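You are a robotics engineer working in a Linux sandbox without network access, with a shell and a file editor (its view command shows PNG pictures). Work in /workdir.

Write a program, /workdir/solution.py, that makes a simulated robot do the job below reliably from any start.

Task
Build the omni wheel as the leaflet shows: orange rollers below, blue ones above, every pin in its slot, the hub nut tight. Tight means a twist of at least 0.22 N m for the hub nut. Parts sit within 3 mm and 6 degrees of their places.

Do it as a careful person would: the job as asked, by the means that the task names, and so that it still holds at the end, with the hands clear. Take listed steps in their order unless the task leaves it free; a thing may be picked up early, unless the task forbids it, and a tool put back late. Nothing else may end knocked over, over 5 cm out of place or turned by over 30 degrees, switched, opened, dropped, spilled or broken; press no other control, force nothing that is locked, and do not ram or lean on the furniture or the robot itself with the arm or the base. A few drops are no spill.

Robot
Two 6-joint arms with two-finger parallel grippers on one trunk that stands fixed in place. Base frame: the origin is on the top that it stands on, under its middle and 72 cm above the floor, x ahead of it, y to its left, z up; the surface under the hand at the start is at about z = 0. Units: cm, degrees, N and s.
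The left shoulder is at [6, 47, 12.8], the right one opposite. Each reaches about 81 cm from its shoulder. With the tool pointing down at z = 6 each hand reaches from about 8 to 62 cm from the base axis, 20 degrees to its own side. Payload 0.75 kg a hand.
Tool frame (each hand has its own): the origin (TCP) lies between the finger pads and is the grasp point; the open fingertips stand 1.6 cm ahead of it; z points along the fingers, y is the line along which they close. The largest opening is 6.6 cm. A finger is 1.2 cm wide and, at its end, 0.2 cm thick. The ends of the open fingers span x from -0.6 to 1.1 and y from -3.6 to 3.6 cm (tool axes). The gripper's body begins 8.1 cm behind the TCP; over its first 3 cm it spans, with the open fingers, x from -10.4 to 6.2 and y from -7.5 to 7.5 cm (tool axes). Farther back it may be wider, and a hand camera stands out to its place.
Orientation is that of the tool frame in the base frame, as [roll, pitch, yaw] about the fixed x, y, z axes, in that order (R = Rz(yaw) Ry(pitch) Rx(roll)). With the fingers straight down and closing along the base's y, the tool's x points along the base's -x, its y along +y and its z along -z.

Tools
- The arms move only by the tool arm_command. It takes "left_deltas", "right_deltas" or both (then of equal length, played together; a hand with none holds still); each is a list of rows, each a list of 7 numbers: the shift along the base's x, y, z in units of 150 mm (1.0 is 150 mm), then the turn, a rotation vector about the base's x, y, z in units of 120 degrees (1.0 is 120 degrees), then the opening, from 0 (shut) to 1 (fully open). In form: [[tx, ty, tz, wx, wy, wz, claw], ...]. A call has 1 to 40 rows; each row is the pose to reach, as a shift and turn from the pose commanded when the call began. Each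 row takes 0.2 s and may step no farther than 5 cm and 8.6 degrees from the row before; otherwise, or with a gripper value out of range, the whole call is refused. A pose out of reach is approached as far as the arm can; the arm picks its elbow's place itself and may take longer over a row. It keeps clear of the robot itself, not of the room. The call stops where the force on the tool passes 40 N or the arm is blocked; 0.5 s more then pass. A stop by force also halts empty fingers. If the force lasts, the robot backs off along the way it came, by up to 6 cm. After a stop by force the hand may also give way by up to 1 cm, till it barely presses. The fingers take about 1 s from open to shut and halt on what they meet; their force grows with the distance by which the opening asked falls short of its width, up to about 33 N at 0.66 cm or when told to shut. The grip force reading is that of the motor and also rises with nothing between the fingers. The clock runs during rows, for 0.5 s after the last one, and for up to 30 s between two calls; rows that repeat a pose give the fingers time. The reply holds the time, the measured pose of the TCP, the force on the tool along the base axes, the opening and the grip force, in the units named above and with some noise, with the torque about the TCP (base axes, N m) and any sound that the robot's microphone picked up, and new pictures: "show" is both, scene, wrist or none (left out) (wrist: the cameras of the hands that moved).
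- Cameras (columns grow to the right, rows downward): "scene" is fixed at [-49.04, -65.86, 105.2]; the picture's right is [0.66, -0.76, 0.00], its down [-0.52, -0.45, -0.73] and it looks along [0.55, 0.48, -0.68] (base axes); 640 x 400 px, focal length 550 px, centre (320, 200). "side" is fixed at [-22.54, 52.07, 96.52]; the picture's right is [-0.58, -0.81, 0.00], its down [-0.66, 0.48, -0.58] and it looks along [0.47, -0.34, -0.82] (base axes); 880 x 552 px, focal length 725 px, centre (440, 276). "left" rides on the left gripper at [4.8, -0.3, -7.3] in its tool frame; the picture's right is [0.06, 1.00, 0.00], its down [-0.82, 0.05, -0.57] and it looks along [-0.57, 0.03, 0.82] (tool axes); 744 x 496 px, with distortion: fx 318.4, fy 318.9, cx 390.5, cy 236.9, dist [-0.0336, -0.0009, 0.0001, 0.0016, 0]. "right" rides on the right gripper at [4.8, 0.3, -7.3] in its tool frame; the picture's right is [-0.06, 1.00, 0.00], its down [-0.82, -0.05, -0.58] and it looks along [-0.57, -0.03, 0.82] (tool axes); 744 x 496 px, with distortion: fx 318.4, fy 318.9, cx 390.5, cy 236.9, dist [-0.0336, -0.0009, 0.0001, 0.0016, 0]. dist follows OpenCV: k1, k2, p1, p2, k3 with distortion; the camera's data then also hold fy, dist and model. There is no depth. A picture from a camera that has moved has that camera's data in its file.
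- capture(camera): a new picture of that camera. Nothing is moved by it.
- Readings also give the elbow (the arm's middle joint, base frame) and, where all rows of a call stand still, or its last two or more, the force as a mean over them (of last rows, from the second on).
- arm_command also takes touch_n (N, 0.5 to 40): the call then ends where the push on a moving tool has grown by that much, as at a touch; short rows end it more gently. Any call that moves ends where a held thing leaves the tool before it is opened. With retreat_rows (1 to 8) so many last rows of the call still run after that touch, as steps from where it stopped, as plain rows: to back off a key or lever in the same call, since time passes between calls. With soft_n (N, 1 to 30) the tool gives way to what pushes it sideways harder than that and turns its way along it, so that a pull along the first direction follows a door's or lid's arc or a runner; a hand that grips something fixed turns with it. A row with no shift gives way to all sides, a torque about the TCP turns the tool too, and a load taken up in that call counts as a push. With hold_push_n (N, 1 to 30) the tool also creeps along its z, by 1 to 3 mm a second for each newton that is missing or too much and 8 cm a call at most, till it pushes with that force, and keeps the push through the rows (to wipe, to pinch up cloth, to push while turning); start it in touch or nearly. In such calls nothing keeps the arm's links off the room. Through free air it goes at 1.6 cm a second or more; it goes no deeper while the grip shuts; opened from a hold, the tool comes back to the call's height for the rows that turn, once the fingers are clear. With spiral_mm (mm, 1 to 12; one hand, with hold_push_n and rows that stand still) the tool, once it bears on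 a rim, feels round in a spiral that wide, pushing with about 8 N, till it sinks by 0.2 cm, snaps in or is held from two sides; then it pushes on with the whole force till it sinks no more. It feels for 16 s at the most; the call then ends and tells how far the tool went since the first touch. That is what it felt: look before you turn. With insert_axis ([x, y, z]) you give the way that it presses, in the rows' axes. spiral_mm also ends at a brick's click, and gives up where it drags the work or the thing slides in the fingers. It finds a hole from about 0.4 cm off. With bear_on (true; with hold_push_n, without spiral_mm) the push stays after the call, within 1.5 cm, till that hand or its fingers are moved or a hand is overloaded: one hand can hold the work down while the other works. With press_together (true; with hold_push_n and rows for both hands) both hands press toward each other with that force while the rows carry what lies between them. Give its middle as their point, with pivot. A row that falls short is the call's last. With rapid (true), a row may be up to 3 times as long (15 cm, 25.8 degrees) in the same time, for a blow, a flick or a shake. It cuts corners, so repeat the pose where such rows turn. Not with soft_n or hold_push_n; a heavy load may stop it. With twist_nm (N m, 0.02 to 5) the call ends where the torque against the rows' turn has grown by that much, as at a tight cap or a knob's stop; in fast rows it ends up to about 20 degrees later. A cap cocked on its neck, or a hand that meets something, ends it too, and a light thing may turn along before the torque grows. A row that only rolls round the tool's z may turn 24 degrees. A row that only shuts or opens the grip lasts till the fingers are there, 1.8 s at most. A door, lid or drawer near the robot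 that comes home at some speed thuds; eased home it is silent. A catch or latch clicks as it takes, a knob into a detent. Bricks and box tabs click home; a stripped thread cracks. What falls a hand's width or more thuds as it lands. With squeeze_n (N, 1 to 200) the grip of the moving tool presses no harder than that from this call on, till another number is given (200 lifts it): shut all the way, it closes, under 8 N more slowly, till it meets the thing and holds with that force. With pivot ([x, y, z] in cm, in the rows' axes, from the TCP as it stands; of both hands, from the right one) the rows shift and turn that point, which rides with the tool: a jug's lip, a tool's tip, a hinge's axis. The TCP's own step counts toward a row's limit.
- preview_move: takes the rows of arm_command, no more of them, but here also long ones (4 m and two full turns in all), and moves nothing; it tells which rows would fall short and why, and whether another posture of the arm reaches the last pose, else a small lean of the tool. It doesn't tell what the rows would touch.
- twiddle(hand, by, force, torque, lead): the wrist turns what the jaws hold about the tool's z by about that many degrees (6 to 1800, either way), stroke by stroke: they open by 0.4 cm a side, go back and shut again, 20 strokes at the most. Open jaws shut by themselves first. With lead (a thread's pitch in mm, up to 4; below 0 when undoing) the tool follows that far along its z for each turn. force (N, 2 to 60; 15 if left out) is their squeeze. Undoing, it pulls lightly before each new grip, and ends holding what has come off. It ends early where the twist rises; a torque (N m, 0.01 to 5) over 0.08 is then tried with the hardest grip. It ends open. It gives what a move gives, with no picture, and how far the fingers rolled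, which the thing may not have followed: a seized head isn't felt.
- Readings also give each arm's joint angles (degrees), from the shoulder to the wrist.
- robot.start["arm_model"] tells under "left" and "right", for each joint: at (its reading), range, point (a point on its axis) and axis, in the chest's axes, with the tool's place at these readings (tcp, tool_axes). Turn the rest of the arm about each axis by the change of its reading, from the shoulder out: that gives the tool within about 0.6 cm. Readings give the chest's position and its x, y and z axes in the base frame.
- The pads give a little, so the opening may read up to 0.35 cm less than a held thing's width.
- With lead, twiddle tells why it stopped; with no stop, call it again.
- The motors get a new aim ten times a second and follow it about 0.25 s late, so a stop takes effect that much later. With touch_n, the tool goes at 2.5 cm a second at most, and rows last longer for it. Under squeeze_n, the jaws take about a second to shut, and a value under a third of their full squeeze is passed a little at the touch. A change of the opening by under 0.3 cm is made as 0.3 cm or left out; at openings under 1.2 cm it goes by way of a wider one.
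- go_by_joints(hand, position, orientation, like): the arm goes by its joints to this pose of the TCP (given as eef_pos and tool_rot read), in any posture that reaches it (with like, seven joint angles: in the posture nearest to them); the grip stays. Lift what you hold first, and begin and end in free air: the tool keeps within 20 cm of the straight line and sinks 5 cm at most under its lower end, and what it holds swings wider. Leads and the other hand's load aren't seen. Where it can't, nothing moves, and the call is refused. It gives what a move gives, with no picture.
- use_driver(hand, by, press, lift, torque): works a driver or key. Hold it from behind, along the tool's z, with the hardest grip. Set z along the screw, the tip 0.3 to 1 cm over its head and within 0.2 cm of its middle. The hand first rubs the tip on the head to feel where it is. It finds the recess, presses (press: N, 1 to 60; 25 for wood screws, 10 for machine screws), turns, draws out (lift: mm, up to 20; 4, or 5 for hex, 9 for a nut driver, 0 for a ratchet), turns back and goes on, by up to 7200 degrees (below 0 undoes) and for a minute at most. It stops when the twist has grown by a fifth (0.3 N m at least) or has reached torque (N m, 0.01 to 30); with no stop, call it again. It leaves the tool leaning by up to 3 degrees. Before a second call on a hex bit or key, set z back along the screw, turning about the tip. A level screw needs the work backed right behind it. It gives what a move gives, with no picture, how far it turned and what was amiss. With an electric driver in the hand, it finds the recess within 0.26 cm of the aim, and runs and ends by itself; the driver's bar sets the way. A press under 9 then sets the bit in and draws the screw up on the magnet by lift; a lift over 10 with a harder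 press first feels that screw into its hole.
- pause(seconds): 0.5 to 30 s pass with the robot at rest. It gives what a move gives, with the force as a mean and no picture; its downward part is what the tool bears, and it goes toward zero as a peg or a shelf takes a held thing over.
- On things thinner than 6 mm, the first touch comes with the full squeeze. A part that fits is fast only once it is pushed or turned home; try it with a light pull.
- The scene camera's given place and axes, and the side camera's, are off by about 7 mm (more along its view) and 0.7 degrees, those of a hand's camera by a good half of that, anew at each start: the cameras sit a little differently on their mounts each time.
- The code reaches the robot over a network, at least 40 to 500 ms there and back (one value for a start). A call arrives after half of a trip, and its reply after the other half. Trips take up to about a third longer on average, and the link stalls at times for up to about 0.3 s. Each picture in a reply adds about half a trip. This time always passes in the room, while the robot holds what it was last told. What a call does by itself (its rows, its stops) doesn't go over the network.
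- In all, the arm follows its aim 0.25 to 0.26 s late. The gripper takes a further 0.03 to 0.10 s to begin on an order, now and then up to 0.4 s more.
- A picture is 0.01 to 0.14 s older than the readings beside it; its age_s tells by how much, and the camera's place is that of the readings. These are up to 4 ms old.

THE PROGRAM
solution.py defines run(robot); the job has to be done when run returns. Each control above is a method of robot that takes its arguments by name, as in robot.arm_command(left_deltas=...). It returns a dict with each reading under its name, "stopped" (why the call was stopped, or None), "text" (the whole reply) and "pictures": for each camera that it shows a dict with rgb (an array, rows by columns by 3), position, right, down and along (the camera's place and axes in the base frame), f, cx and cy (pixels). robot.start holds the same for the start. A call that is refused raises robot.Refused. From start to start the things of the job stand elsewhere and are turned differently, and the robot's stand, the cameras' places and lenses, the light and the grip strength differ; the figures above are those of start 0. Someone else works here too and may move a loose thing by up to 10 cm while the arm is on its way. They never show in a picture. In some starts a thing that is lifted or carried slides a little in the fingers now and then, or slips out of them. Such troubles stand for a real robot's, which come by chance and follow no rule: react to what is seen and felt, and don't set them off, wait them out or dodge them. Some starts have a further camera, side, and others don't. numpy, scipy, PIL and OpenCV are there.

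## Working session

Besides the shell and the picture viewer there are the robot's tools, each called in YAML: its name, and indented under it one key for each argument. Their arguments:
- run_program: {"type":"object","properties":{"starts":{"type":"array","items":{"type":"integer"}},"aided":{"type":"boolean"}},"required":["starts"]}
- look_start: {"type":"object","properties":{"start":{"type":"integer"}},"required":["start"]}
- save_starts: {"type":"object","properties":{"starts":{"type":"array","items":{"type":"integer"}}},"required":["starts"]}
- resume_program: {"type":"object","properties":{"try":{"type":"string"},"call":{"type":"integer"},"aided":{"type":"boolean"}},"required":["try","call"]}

Start 0 reads:
time_s: 0.0
left_eef_pos: [37.37, 18.83, 22.05]
left_tool_rot: [179.6, -0.4, -180.0]
left_ft_force: [-0.7, -0.7, 0.7]
left_wrist_torque: [0.02, 0.0, 0.01]
left_opening: 6.59
left_grasp_force: 0.0
left_joint angles: [41.9, 12.7, 0.0, 74.8, 0.0, 93.1, 41.9]
left_elbow: [15.19, 38.72, 40.8]
right_eef_pos: [31.57, -16.09, 28.0]
right_tool_rot: [-179.6, -0.4, -179.8]
right_ft_force: [0.3, -0.1, 0.1]
right_wrist_torque: [-0.01, -0.01, -0.02]
right_opening: 6.59
right_grasp_force: 0.1
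right_joint angles: [50.3, 9.9, 0.0, 67.3, 0.1, 103.4, 50.1]
right_elbow: [13.08, -38.5, 41.29]
chest position: [-0.0, -0.0, 12.81]
chest axes: [[1.0, 0.0004, 0.0], [-0.0004, 1.0, 0.0], [0.0, 0.0, 1.0]]
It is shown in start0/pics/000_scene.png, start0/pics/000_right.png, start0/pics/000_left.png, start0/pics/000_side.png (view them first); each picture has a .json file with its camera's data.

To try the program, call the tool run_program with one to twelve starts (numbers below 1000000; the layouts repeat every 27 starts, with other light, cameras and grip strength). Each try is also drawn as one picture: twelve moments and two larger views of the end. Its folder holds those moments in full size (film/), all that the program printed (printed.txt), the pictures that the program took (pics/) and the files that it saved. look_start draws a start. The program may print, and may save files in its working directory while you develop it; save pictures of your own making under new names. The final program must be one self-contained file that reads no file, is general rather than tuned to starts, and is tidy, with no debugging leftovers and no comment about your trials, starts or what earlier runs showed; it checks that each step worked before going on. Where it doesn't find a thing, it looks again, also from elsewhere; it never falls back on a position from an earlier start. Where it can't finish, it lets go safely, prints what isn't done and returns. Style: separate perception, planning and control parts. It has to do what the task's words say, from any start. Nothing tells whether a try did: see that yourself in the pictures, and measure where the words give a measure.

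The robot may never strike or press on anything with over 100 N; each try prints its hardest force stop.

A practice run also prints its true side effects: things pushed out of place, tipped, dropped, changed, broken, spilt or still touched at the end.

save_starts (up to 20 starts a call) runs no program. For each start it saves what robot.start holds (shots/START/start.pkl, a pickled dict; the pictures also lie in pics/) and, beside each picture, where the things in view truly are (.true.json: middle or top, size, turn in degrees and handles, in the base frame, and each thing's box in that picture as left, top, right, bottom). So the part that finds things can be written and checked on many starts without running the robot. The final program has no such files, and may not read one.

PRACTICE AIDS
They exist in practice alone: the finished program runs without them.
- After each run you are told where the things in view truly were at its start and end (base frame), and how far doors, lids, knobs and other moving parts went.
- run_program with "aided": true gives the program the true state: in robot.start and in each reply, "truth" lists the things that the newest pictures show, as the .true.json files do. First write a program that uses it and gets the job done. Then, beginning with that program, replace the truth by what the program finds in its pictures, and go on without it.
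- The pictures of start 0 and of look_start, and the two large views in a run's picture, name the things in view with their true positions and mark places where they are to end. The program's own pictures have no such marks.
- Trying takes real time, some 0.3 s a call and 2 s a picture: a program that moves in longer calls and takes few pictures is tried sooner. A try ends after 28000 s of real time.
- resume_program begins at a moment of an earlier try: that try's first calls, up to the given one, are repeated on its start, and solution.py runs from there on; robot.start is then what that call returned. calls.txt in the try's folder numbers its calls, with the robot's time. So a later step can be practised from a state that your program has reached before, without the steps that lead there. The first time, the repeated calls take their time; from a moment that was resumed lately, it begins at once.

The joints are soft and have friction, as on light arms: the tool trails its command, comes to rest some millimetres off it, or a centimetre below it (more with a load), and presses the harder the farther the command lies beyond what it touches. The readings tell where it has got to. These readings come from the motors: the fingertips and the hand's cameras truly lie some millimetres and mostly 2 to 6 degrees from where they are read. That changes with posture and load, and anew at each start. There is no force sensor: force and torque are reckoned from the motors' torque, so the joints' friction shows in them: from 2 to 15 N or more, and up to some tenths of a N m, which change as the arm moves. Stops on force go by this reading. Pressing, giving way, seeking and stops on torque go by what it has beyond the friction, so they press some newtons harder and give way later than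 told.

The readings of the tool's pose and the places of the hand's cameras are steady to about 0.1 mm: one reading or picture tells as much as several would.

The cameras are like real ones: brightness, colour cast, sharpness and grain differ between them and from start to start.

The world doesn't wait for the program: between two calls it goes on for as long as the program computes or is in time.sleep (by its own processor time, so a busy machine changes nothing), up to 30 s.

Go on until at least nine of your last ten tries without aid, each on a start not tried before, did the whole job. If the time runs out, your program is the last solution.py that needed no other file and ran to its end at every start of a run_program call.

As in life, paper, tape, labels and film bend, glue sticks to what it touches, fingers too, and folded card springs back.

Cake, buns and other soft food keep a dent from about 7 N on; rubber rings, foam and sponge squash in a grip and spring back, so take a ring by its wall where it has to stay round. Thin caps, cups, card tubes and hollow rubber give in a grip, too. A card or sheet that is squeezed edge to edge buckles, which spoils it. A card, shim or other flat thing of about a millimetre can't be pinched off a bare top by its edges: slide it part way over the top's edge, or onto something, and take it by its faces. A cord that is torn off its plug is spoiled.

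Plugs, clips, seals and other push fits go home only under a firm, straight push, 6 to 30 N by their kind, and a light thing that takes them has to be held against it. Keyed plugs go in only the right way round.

```bash
cd /workdir; ls -laR . | head -50; cat start0/pics/*.json; nproc; free -g; python3 -V
```

```text
.:
total 16
drwxr-xr-x  4 agent agent 4096 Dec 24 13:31 .
drwxr-xr-x 22 root  root  4096 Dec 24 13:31 ..
drwxr-xr-x  2 agent agent 4096 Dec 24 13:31 pics
drwxr-xr-x  3 agent agent 4096 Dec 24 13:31 start0

./pics:
total 8
drwxr-xr-x 2 agent agent 4096 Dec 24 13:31 .
drwxr-xr-x 4 agent agent 4096 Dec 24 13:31 ..

./start0:
total 12
drwxr-xr-x 3 agent agent 4096 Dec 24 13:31 .
drwxr-xr-x 4 agent agent 4096 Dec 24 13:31 ..
drwxr-xr-x 2 agent agent 4096 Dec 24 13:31 pics

./start0/pics:
total 2200
drwxr-xr-x 2 agent agent   4096 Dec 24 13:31 .
drwxr-xr-x 3 agent agent   4096 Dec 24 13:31 ..
-rw-r--r-- 1 agent agent    273 Jan  1  1970 000_left.json
-rw-r--r-- 1 agent agent 529546 Jan  1  1970 000_left.png
-rw-r--r-- 1 agent agent    276 Jan  1  1970 000_right.json
-rw-r--r-- 1 agent agent 485952 Jan  1  1970 000_right.png
-rw-r--r-- 1 agent agent    197 Jan  1  1970 000_scene.json
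-rw-r--r-- 1 agent agent 420943 Jan  1  1970 000_scene.png
-rw-r--r-- 1 agent agent    197 Jan  1  1970 000_side.json
-rw-r--r-- 1 agent agent 784490 Jan  1  1970 000_side.png
{"position": [32.71, 18.6, 29.38], "right": [-0.0581, 0.9983, 0.0081], "down": [0.8211, 0.0433, 0.5691], "along": [0.5677, 0.0396, -0.8222], "f": 318.4, "cx": 390.5, "cy": 236.9, "fy": 318.9, "dist": [-0.0336, -0.0009, 0.0001, 0.0016, 0], "model": "radial", "age_s": 0.107}{"position": [26.89, -15.8, 35.31], "right": [0.0575, 0.9983, -0.0067], "down": [0.8209, -0.0435, 0.5695], "along": [0.5683, -0.0383, -0.8219], "f": 318.4, "cx": 390.5, "cy": 236.9, "fy": 318.9, "dist": [-0.0336, -0.0009, 0.0001, 0.0016, 0], "model": "radial", "age_s": 0.097}{"position": [-49.04, -65.86, 105.2], "right": [0.6553, -0.7554, 0.0], "down": [-0.5165, -0.4481, -0.7297], "along": [0.5512, 0.4782, -0.6838], "f": 549.5, "cx": 320.0, "cy": 200.0, "age_s": 0.097}{"position": [-22.54, 52.07, 96.52], "right": [-0.5829, -0.8125, 0.0], "down": [-0.6626, 0.4754, -0.5787], "along": [0.4702, -0.3373, -0.8155], "f": 724.8, "cx": 440.0, "cy": 276.0, "age_s": 0.081}2
               total        used        free      shared  buff/cache   available
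Mem:               3           0           3           0           0           3
Swap:              0           0           0
Python 3.13.15
```

View /workdir/start0/pics/000_scene.png

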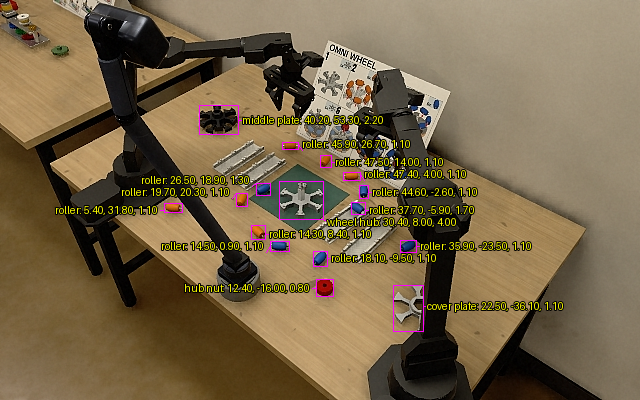

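View /workdir/start0/pics/000_right.png

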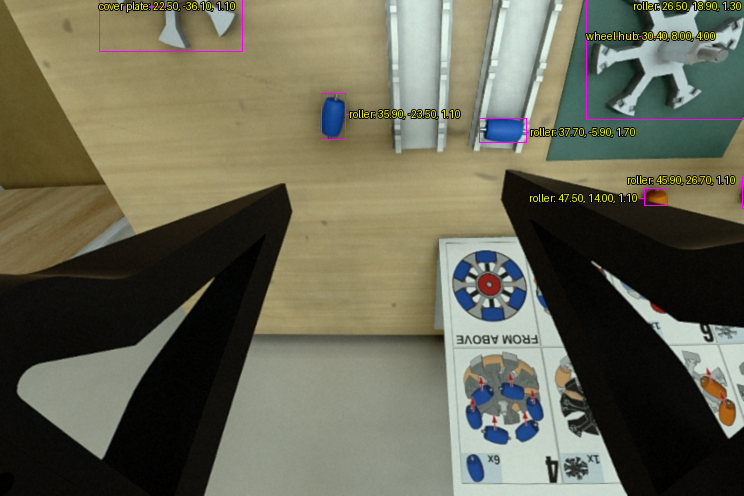

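View /workdir/start0/pics/000_left.png

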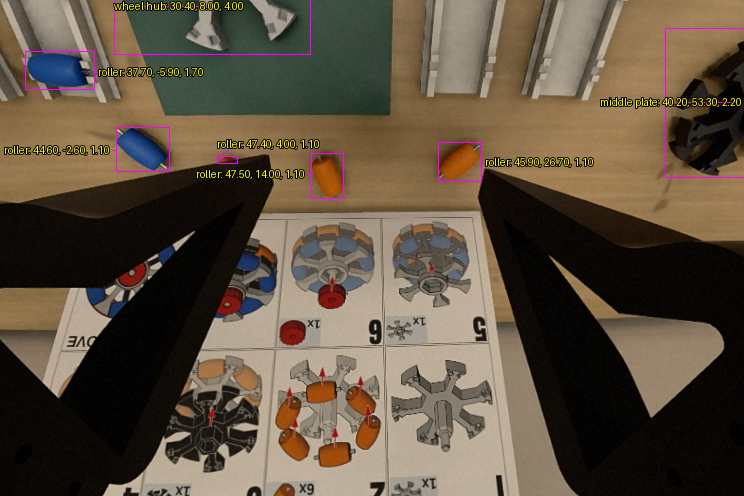

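View /workdir/start0/pics/000_side.png

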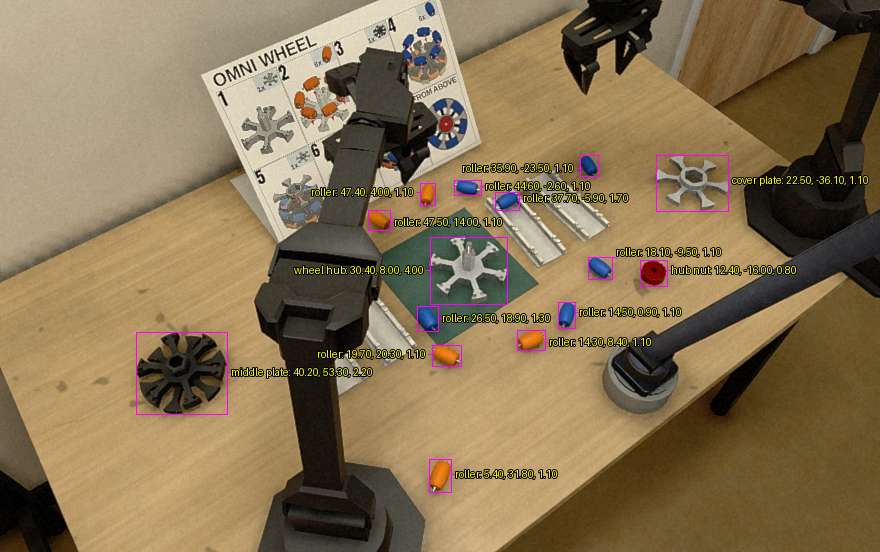

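save_starts:
  starts: [0,1,2,3,4,5,6,7,8,9,10,11,12,13]

```text
shots/0: start.pkl, pics/000_scene.true.json, pics/000_right.true.json, pics/000_left.true.json, pics/000_side.true.json
shots/1: start.pkl, pics/000_scene.true.json, pics/000_right.true.json, pics/000_left.true.json, pics/000_side.true.json
shots/2: start.pkl, pics/000_scene.true.json, pics/000_right.true.json, pics/000_left.true.json, pics/000_side.true.json
shots/3: start.pkl, pics/000_scene.true.json, pics/000_right.true.json, pics/000_left.true.json, pics/000_side.true.json
shots/4: start.pkl, pics/000_scene.true.json, pics/000_right.true.json, pics/000_left.true.json, pics/000_side.true.json
shots/5: start.pkl, pics/000_scene.true.json, pics/000_right.true.json, pics/000_left.true.json, pics/000_side.true.json
shots/6: start.pkl, pics/000_scene.true.json, pics/000_right.true.json, pics/000_left.true.json, pics/000_side.true.json
shots/7: start.pkl, pics/000_scene.true.json, pics/000_right.true.json, pics/000_left.true.json, pics/000_side.true.json
shots/8: start.pkl, pics/000_scene.true.json, pics/000_right.true.json, pics/000_left.true.json, pics/000_side.true.json
shots/9: start.pkl, pics/000_scene.true.json, pics/000_right.true.json, pics/000_left.true.json, pics/000_side.true.json
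shots/10: start.pkl, pics/000_scene.true.json, pics/000_right.true.json, pics/000_left.true.json, pics/000_side.true.json
shots/11: start.pkl, pics/000_scene.true.json, pics/000_right.true.json, pics/000_left.true.json, pics/000_side.true.json
shots/12: start.pkl, pics/000_scene.true.json, pics/000_right.true.json, pics/000_left.true.json, pics/000_side.true.json
shots/13: start.pkl, pics/000_scene.true.json, pics/000_right.true.json, pics/000_left.true.json, pics/000_side.true.json
```

save_starts:
  starts: [14,15,16,17,18,19,20,21,22,23,24,25,26,27]

```text
shots/14: start.pkl, pics/000_scene.true.json, pics/000_right.true.json, pics/000_left.true.json, pics/000_side.true.json
shots/15: start.pkl, pics/000_scene.true.json, pics/000_right.true.json, pics/000_left.true.json, pics/000_side.true.json
shots/16: start.pkl, pics/000_scene.true.json, pics/000_right.true.json, pics/000_left.true.json, pics/000_side.true.json
shots/17: start.pkl, pics/000_scene.true.json, pics/000_right.true.json, pics/000_left.true.json, pics/000_side.true.json
shots/18: start.pkl, pics/000_scene.true.json, pics/000_right.true.json, pics/000_left.true.json, pics/000_side.true.json
shots/19: start.pkl, pics/000_scene.true.json, pics/000_right.true.json, pics/000_left.true.json, pics/000_side.true.json
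shots/20: start.pkl, pics/000_scene.true.json, pics/000_right.true.json, pics/000_left.true.json, pics/000_side.true.json
shots/21: start.pkl, pics/000_scene.true.json, pics/000_right.true.json, pics/000_left.true.json, pics/000_side.true.json
shots/22: start.pkl, pics/000_scene.true.json, pics/000_right.true.json, pics/000_left.true.json, pics/000_side.true.json
shots/23: start.pkl, pics/000_scene.true.json, pics/000_right.true.json, pics/000_left.true.json, pics/000_side.true.json
shots/24: start.pkl, pics/000_scene.true.json, pics/000_right.true.json, pics/000_left.true.json, pics/000_side.true.json
shots/25: start.pkl, pics/000_scene.true.json, pics/000_right.true.json, pics/000_left.true.json, pics/000_side.true.json
shots/26: start.pkl, pics/000_scene.true.json, pics/000_right.true.json, pics/000_left.true.json, pics/000_side.true.json
shots/27: start.pkl, pics/000_scene.true.json, pics/000_right.true.json, pics/000_left.true.json, pics/000_side.true.json
```

```bash
cd /workdir; ls -R shots/0 shots/1; cat shots/0/pics/000_side.true.json; python3 -c "
import pickle
d=pickle.load(open('shots/0/start.pkl','rb'))
for k,v in d.items():
    if k=='pictures':
        for c,p in v.items(): print(c,{a:(b if a!='rgb' else b.shape) for a,b in p.items()})
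    else: print(k,v)
"; pip list 2>/dev/null
```

```text
shots/0:
pics
start.pkl

shots/0/pics:
000_left.json
000_left.png
000_left.true.json
000_right.json
000_right.png
000_right.true.json
000_scene.json
000_scene.png
000_scene.true.json
000_side.json
000_side.png
000_side.true.json

shots/1:
pics
start.pkl

shots/1/pics:
000_left.json
000_left.png
000_left.true.json
000_right.json
000_right.png
000_right.true.json
000_scene.json
000_scene.png
000_scene.true.json
000_side.json
000_side.png
000_side.true.json
{"time_s": 0.0, "things": [{"name": "wheel hub", "centre": [30.4, 8.0, 4.0], "size": [11.8, 12.4, 7.6], "yaw": -170.0, "tilt": 0, "foot_top_z": [0.2, 7.8], "box": [430, 237, 507, 304]}, {"name": "middle plate", "centre": [40.2, 53.3, 2.2], "size": [12.4, 12.4, 4.3], "yaw": -69.0, "tilt": 0, "foot_top_z": [0.0, 4.3], "box": [136, 332, 227, 414]}, {"name": "cover plate", "centre": [22.5, -36.1, 1.1], "size": [12.4, 11.8, 2.1], "yaw": -20.0, "tilt": 0, "foot_top_z": [0.0, 2.1], "box": [656, 155, 728, 211]}, {"name": "roller", "centre": [47.4, 4.0, 1.1], "size": [4.8, 2.3, 2.3], "yaw": 135.0, "tilt": 0, "foot_top_z": [0.0, 2.3], "box": [420, 183, 435, 205]}, {"name": "roller", "centre": [19.7, 20.3, 1.1], "size": [4.8, 2.3, 2.3], "yaw": -154.0, "tilt": 0, "foot_top_z": [0.0, 2.3], "box": [432, 345, 461, 366]}, {"name": "roller", "centre": [14.3, 8.4, 1.1], "size": [4.8, 2.3, 2.3], "yaw": 82.0, "tilt": 0, "foot_top_z": [0.0, 2.3], "box": [517, 330, 545, 350]}, {"name": "roller", "centre": [47.5, 14.0, 1.1], "size": [4.8, 2.3, 2.3], "yaw": 16.0, "tilt": 0, "foot_top_z": [0.0, 2.3], "box": [368, 210, 390, 230]}, {"name": "roller", "centre": [45.9, 26.7, 1.1], "size": [4.8, 2.3, 2.3], "yaw": 135.0, "tilt": 0, "foot_top_z": [0.0, 2.3]}, {"name": "roller", "centre": [5.4, 31.8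, 1.1], "size": [4.8, 2.3, 2.3], "yaw": -58.0, "tilt": 0, "foot_top_z": [0.0, 2.3], "box": [429, 459, 451, 492]}, {"name": "roller", "centre": [44.6, -2.6, 1.1], "size": [4.8, 2.3, 2.3], "yaw": 38.0, "tilt": 0, "foot_top_z": [0.0, 2.3], "box": [454, 180, 481, 195]}, {"name": "roller", "centre": [26.5, 18.9, 1.3], "size": [4.8, 2.3, 2.3], "yaw": -10.0, "tilt": 0, "foot_top_z": [0.2, 2.5], "box": [417, 306, 438, 331]}, {"name": "roller", "centre": [37.7, -5.9, 1.7], "size": [4.8, 2.3, 2.3], "yaw": -95.0, "tilt": 0, "foot_top_z": [0.6, 2.9], "box": [495, 192, 519, 210]}, {"name": "roller", "centre": [18.1, -9.5, 1.1], "size": [4.8, 2.3, 2.3], "yaw": 6.0, "tilt": 0, "foot_top_z": [0.0, 2.3], "box": [588, 257, 612, 279]}, {"name": "roller", "centre": [14.5, 0.9, 1.1], "size": [4.8, 2.3, 2.3], "yaw": -55.0, "tilt": 0, "foot_top_z": [0.0, 2.3], "box": [558, 302, 575, 328]}, {"name": "roller", "centre": [35.9, -23.5, 1.1], "size": [4.8, 2.3, 2.3], "yaw": 162.0, "tilt": 0, "foot_top_z": [0.0, 2.3], "box": [580, 155, 598, 176]}, {"name": "hub nut", "centre": [12.4, -16.0, 0.8], "size": [4.0, 4.0, 1.6], "yaw": 50.0, "tilt": 0, "foot_top_z": [0.0, 1.6], "box": [640, 260, 667, 286]}]}stopped None
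text time_s: 0.0
left_eef_pos: [37.37, 18.83, 22.05]
left_tool_rot: [179.6, -0.4, -180.0]
left_ft_force: [-0.7, -0.7, 0.7]
left_wrist_torque: [0.02, 0.0, 0.01]
left_opening: 6.59
left_grasp_force: 0.0
left_joint angles: [41.9, 12.7, 0.0, 74.8, 0.0, 93.1, 41.9]
left_elbow: [15.19, 38.72, 40.8]
right_eef_pos: [31.57, -16.09, 28.0]
right_tool_rot: [-179.6, -0.4, -179.8]
right_ft_force: [0.3, -0.1, 0.1]
right_wrist_torque: [-0.01, -0.01, -0.02]
right_opening: 6.59
right_grasp_force: 0.1
right_joint angles: [50.3, 9.9, 0.0, 67.3, 0.1, 103.4, 50.1]
right_elbow: [13.08, -38.5, 41.29]
chest position: [-0.0, -0.0, 12.81]
chest axes: [[1.0, 0.0004, 0.0], [-0.0004, 1.0, 0.0], [0.0, 0.0, 1.0]]
time_s 0.0
left_eef_pos [37.37, 18.83, 22.05]
left_tool_rot [179.6, -0.4, -180.0]
left_ft_force [-0.7, -0.7, 0.7]
left_wrist_torque [0.02, 0.0, 0.01]
left_opening 6.59
left_grasp_force 0.0
left_joint angles [41.9, 12.7, 0.0, 74.8, 0.0, 93.1, 41.9]
left_elbow [15.19, 38.72, 40.8]
right_eef_pos [31.57, -16.09, 28.0]
right_tool_rot [-179.6, -0.4, -179.8]
right_ft_force [0.3, -0.1, 0.1]
right_wrist_torque [-0.01, -0.01, -0.02]
right_opening 6.59
right_grasp_force 0.1
right_joint angles [50.3, 9.9, 0.0, 67.3, 0.1, 103.4, 50.1]
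right_elbow [13.08, -38.5, 41.29]
chest position [-0.0, -0.0, 12.81]
chest axes [[1.0, 0.0004, 0.0], [-0.0004, 1.0, 0.0], [0.0, 0.0, 1.0]]
scene {'position': array([-49.04, -65.86, 105.2 ]), 'right': array([ 0.6553, -0.7554,  0.    ]), 'down': array([-0.5165, -0.4481, -0.7297]), 'along': array([ 0.5512,  0.4782, -0.6838]), 'f': 549.5, 'cx': 320.0, 'cy': 200.0, 'age_s': 0.097, 'rgb': (400, 640, 3)}
right {'position': array([ 26.89, -15.8 ,  35.31]), 'right': array([ 0.0575,  0.9983, -0.0067]), 'down': array([ 0.8209, -0.0435,  0.5695]), 'along': array([ 0.5683, -0.0383, -0.8219]), 'f': 318.4, 'cx': 390.5, 'cy': 236.9, 'fy': 318.9, 'dist': array([-0.0336, -0.0009,  0.0001,  0.0016,  0.    ]), 'model': 'radial', 'age_s': 0.097, 'rgb': (496, 744, 3)}
left {'position': array([32.71, 18.6 , 29.38]), 'right': array([-0.0581,  0.9983,  0.0081]), 'down': array([0.8211, 0.0433, 0.5691]), 'along': array([ 0.5677,  0.0396, -0.8222]), 'f': 318.4, 'cx': 390.5, 'cy': 236.9, 'fy': 318.9, 'dist': array([-0.0336, -0.0009,  0.0001,  0.0016,  0.    ]), 'model': 'radial', 'age_s': 0.107, 'rgb': (496, 744, 3)}
side {'position': array([-22.54,  52.07,  96.52]), 'right': array([-0.5829, -0.8125,  0.    ]), 'down': array([-0.6626,  0.4754, -0.5787]), 'along': array([ 0.4702, -0.3373, -0.8155]), 'f': 724.8, 'cx': 440.0, 'cy': 276.0, 'age_s': 0.081, 'rgb': (552, 880, 3)}
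arm_model {'left': {'at': [41.94, 12.74, 0.0, 74.84, 0.01, 93.07, 41.86], 'range': [[-175.0, 175.0], [-104.0, 70.0], [0.0, 0.0], [2.0, 178.0], [-175.0, 175.0], [-105.0, 126.0], [-175.0, 175.0]], 'point': [[6.0, 47.0, -4.8], [6.0, 47.0, 0.0], [6.0, 47.0, 0.0], [15.24, 38.7, 27.95], [30.11, 25.34, 28.8], [37.54, 18.66, 29.22], [37.45, 18.74, 18.75]], 'axis': [[0.0, 0.0, -1.0], [0.6683, 0.7439, 0.0], [0.0, 0.0, 0.0], [0.6683, 0.7439, 0.0], [-0.7432, 0.6677, -0.0423], [0.6683, 0.7439, -0.0002], [0.0086, -0.0074, 0.9999]], 'slides': [False, False, False, False, False, False, False], 'tcp': [37.37, 18.81, 9.25], 'tool_axes': [[-1.0, 0.0006, 0.0078], [0.0007, 1.0, 0.0074], [-0.0078, 0.0074, -0.9999]]}, 'right': {'at': [50.34, 9.95, 0.0, 67.25, 0.09, 103.37, 50.13], 'range': [[-175.0, 175.0], [-104.0, 70.0], [0.0, 0.0], [2.0, 178.0], [-175.0, 175.0], [-105.0, 126.0], [-175.0, 175.0]], 'point': [[6.0, -47.0, -4.8], [6.0, -47.0, 0.0], [6.0, -47.0, 0.0], [13.05, -38.49, 28.52], [25.5, -23.48, 32.95], [31.72, -15.97, 35.17], [31.64, -16.04, 24.69]], 'axis': [[0.0, 0.0, 1.0], [-0.7698, 0.6382, 0.0], [0.0, 0.0, 0.0], [-0.7698, 0.6382, 0.0], [0.6224, 0.7507, 0.2215], [-0.7701, 0.6379, 0.0016], [-0.0076, -0.0067, -0.9999]], 'slides': [False, False, False, False, False, False, False], 'tcp': [31.58, -16.11, 15.2], 'tool_axes': [[-1.0, -0.0032, 0.0068], [-0.0033, 1.0, -0.0066], [-0.0068, -0.0067, -1.0]]}}
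```

```bash
cd /workdir; python3 -c "
import pickle,json,glob
for s in range(28):
    d=pickle.load(open(f'shots/{s}/start.pkl','rb'))
    cams=[c for c in ('scene','side','left','right') if c in d]
    print(s,list(d.get('pictures',{})),cams,d['left_eef_pos'],d['right_eef_pos'],d['chest position'], d['arm_model']['left']['point'][0],d['arm_model']['right']['point'][0], d['scene']['position'], d['side']['position'] if 'side' in d else '')
    th=json.load(open(f'shots/{s}/pics/000_scene.true.json'))['things']
    print('   ',[(t['name'],t['centre'],t['yaw'],t['tilt']) for t in th if t['name']!='roller'])
    print('   ',[(*t['centre'],t['tilt']) for t in th if t['name']=='roller'])
"; python3 -c "
import numpy,scipy,cv2,PIL;print(numpy.__version__,scipy.__version__,cv2.__version__,PIL.__version__)"; python3 -c "import matplotlib"; python3 -c "import torch"; python3 -c "import sklearn"; python3 -c "import mujoco"; which gcc g++ cc
```

```text
2.3.5 1.16.1 4.12.0 12.3.0Traceback (most recent call last):
  File "<string>", line 6, in <module>
    print(s,list(d.get('pictures',{})),cams,d['left_eef_pos'],d['right_eef_pos'],d['chest position'], d['arm_model']['left']['point'][0],d['arm_model']['right']['point'][0], d['scene']['position'], d['side']['position'] if 'side' in d else '')
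                                                                                                                                                                              ~^^^^^^^^^
KeyError: 'scene'
Traceback (most recent call last):
  File "<string>", line 1, in <module>
    import matplotlib
ModuleNotFoundError: No module named 'matplotlib'
Traceback (most recent call last):
  File "<string>", line 1, in <module>
    import torch
ModuleNotFoundError: No module named 'torch'
Traceback (most recent call last):
  File "<string>", line 1, in <module>
    import sklearn
ModuleNotFoundError: No module named 'sklearn'
which: no gcc in (/usr/local/sbin:/usr/local/bin:/usr/sbin:/usr/bin:/sbin:/bin)
which: no g++ in (/usr/local/sbin:/usr/local/bin:/usr/sbin:/usr/bin:/sbin:/bin)
which: no cc in (/usr/local/sbin:/usr/local/bin:/usr/sbin:/usr/bin:/sbin:/bin)
```

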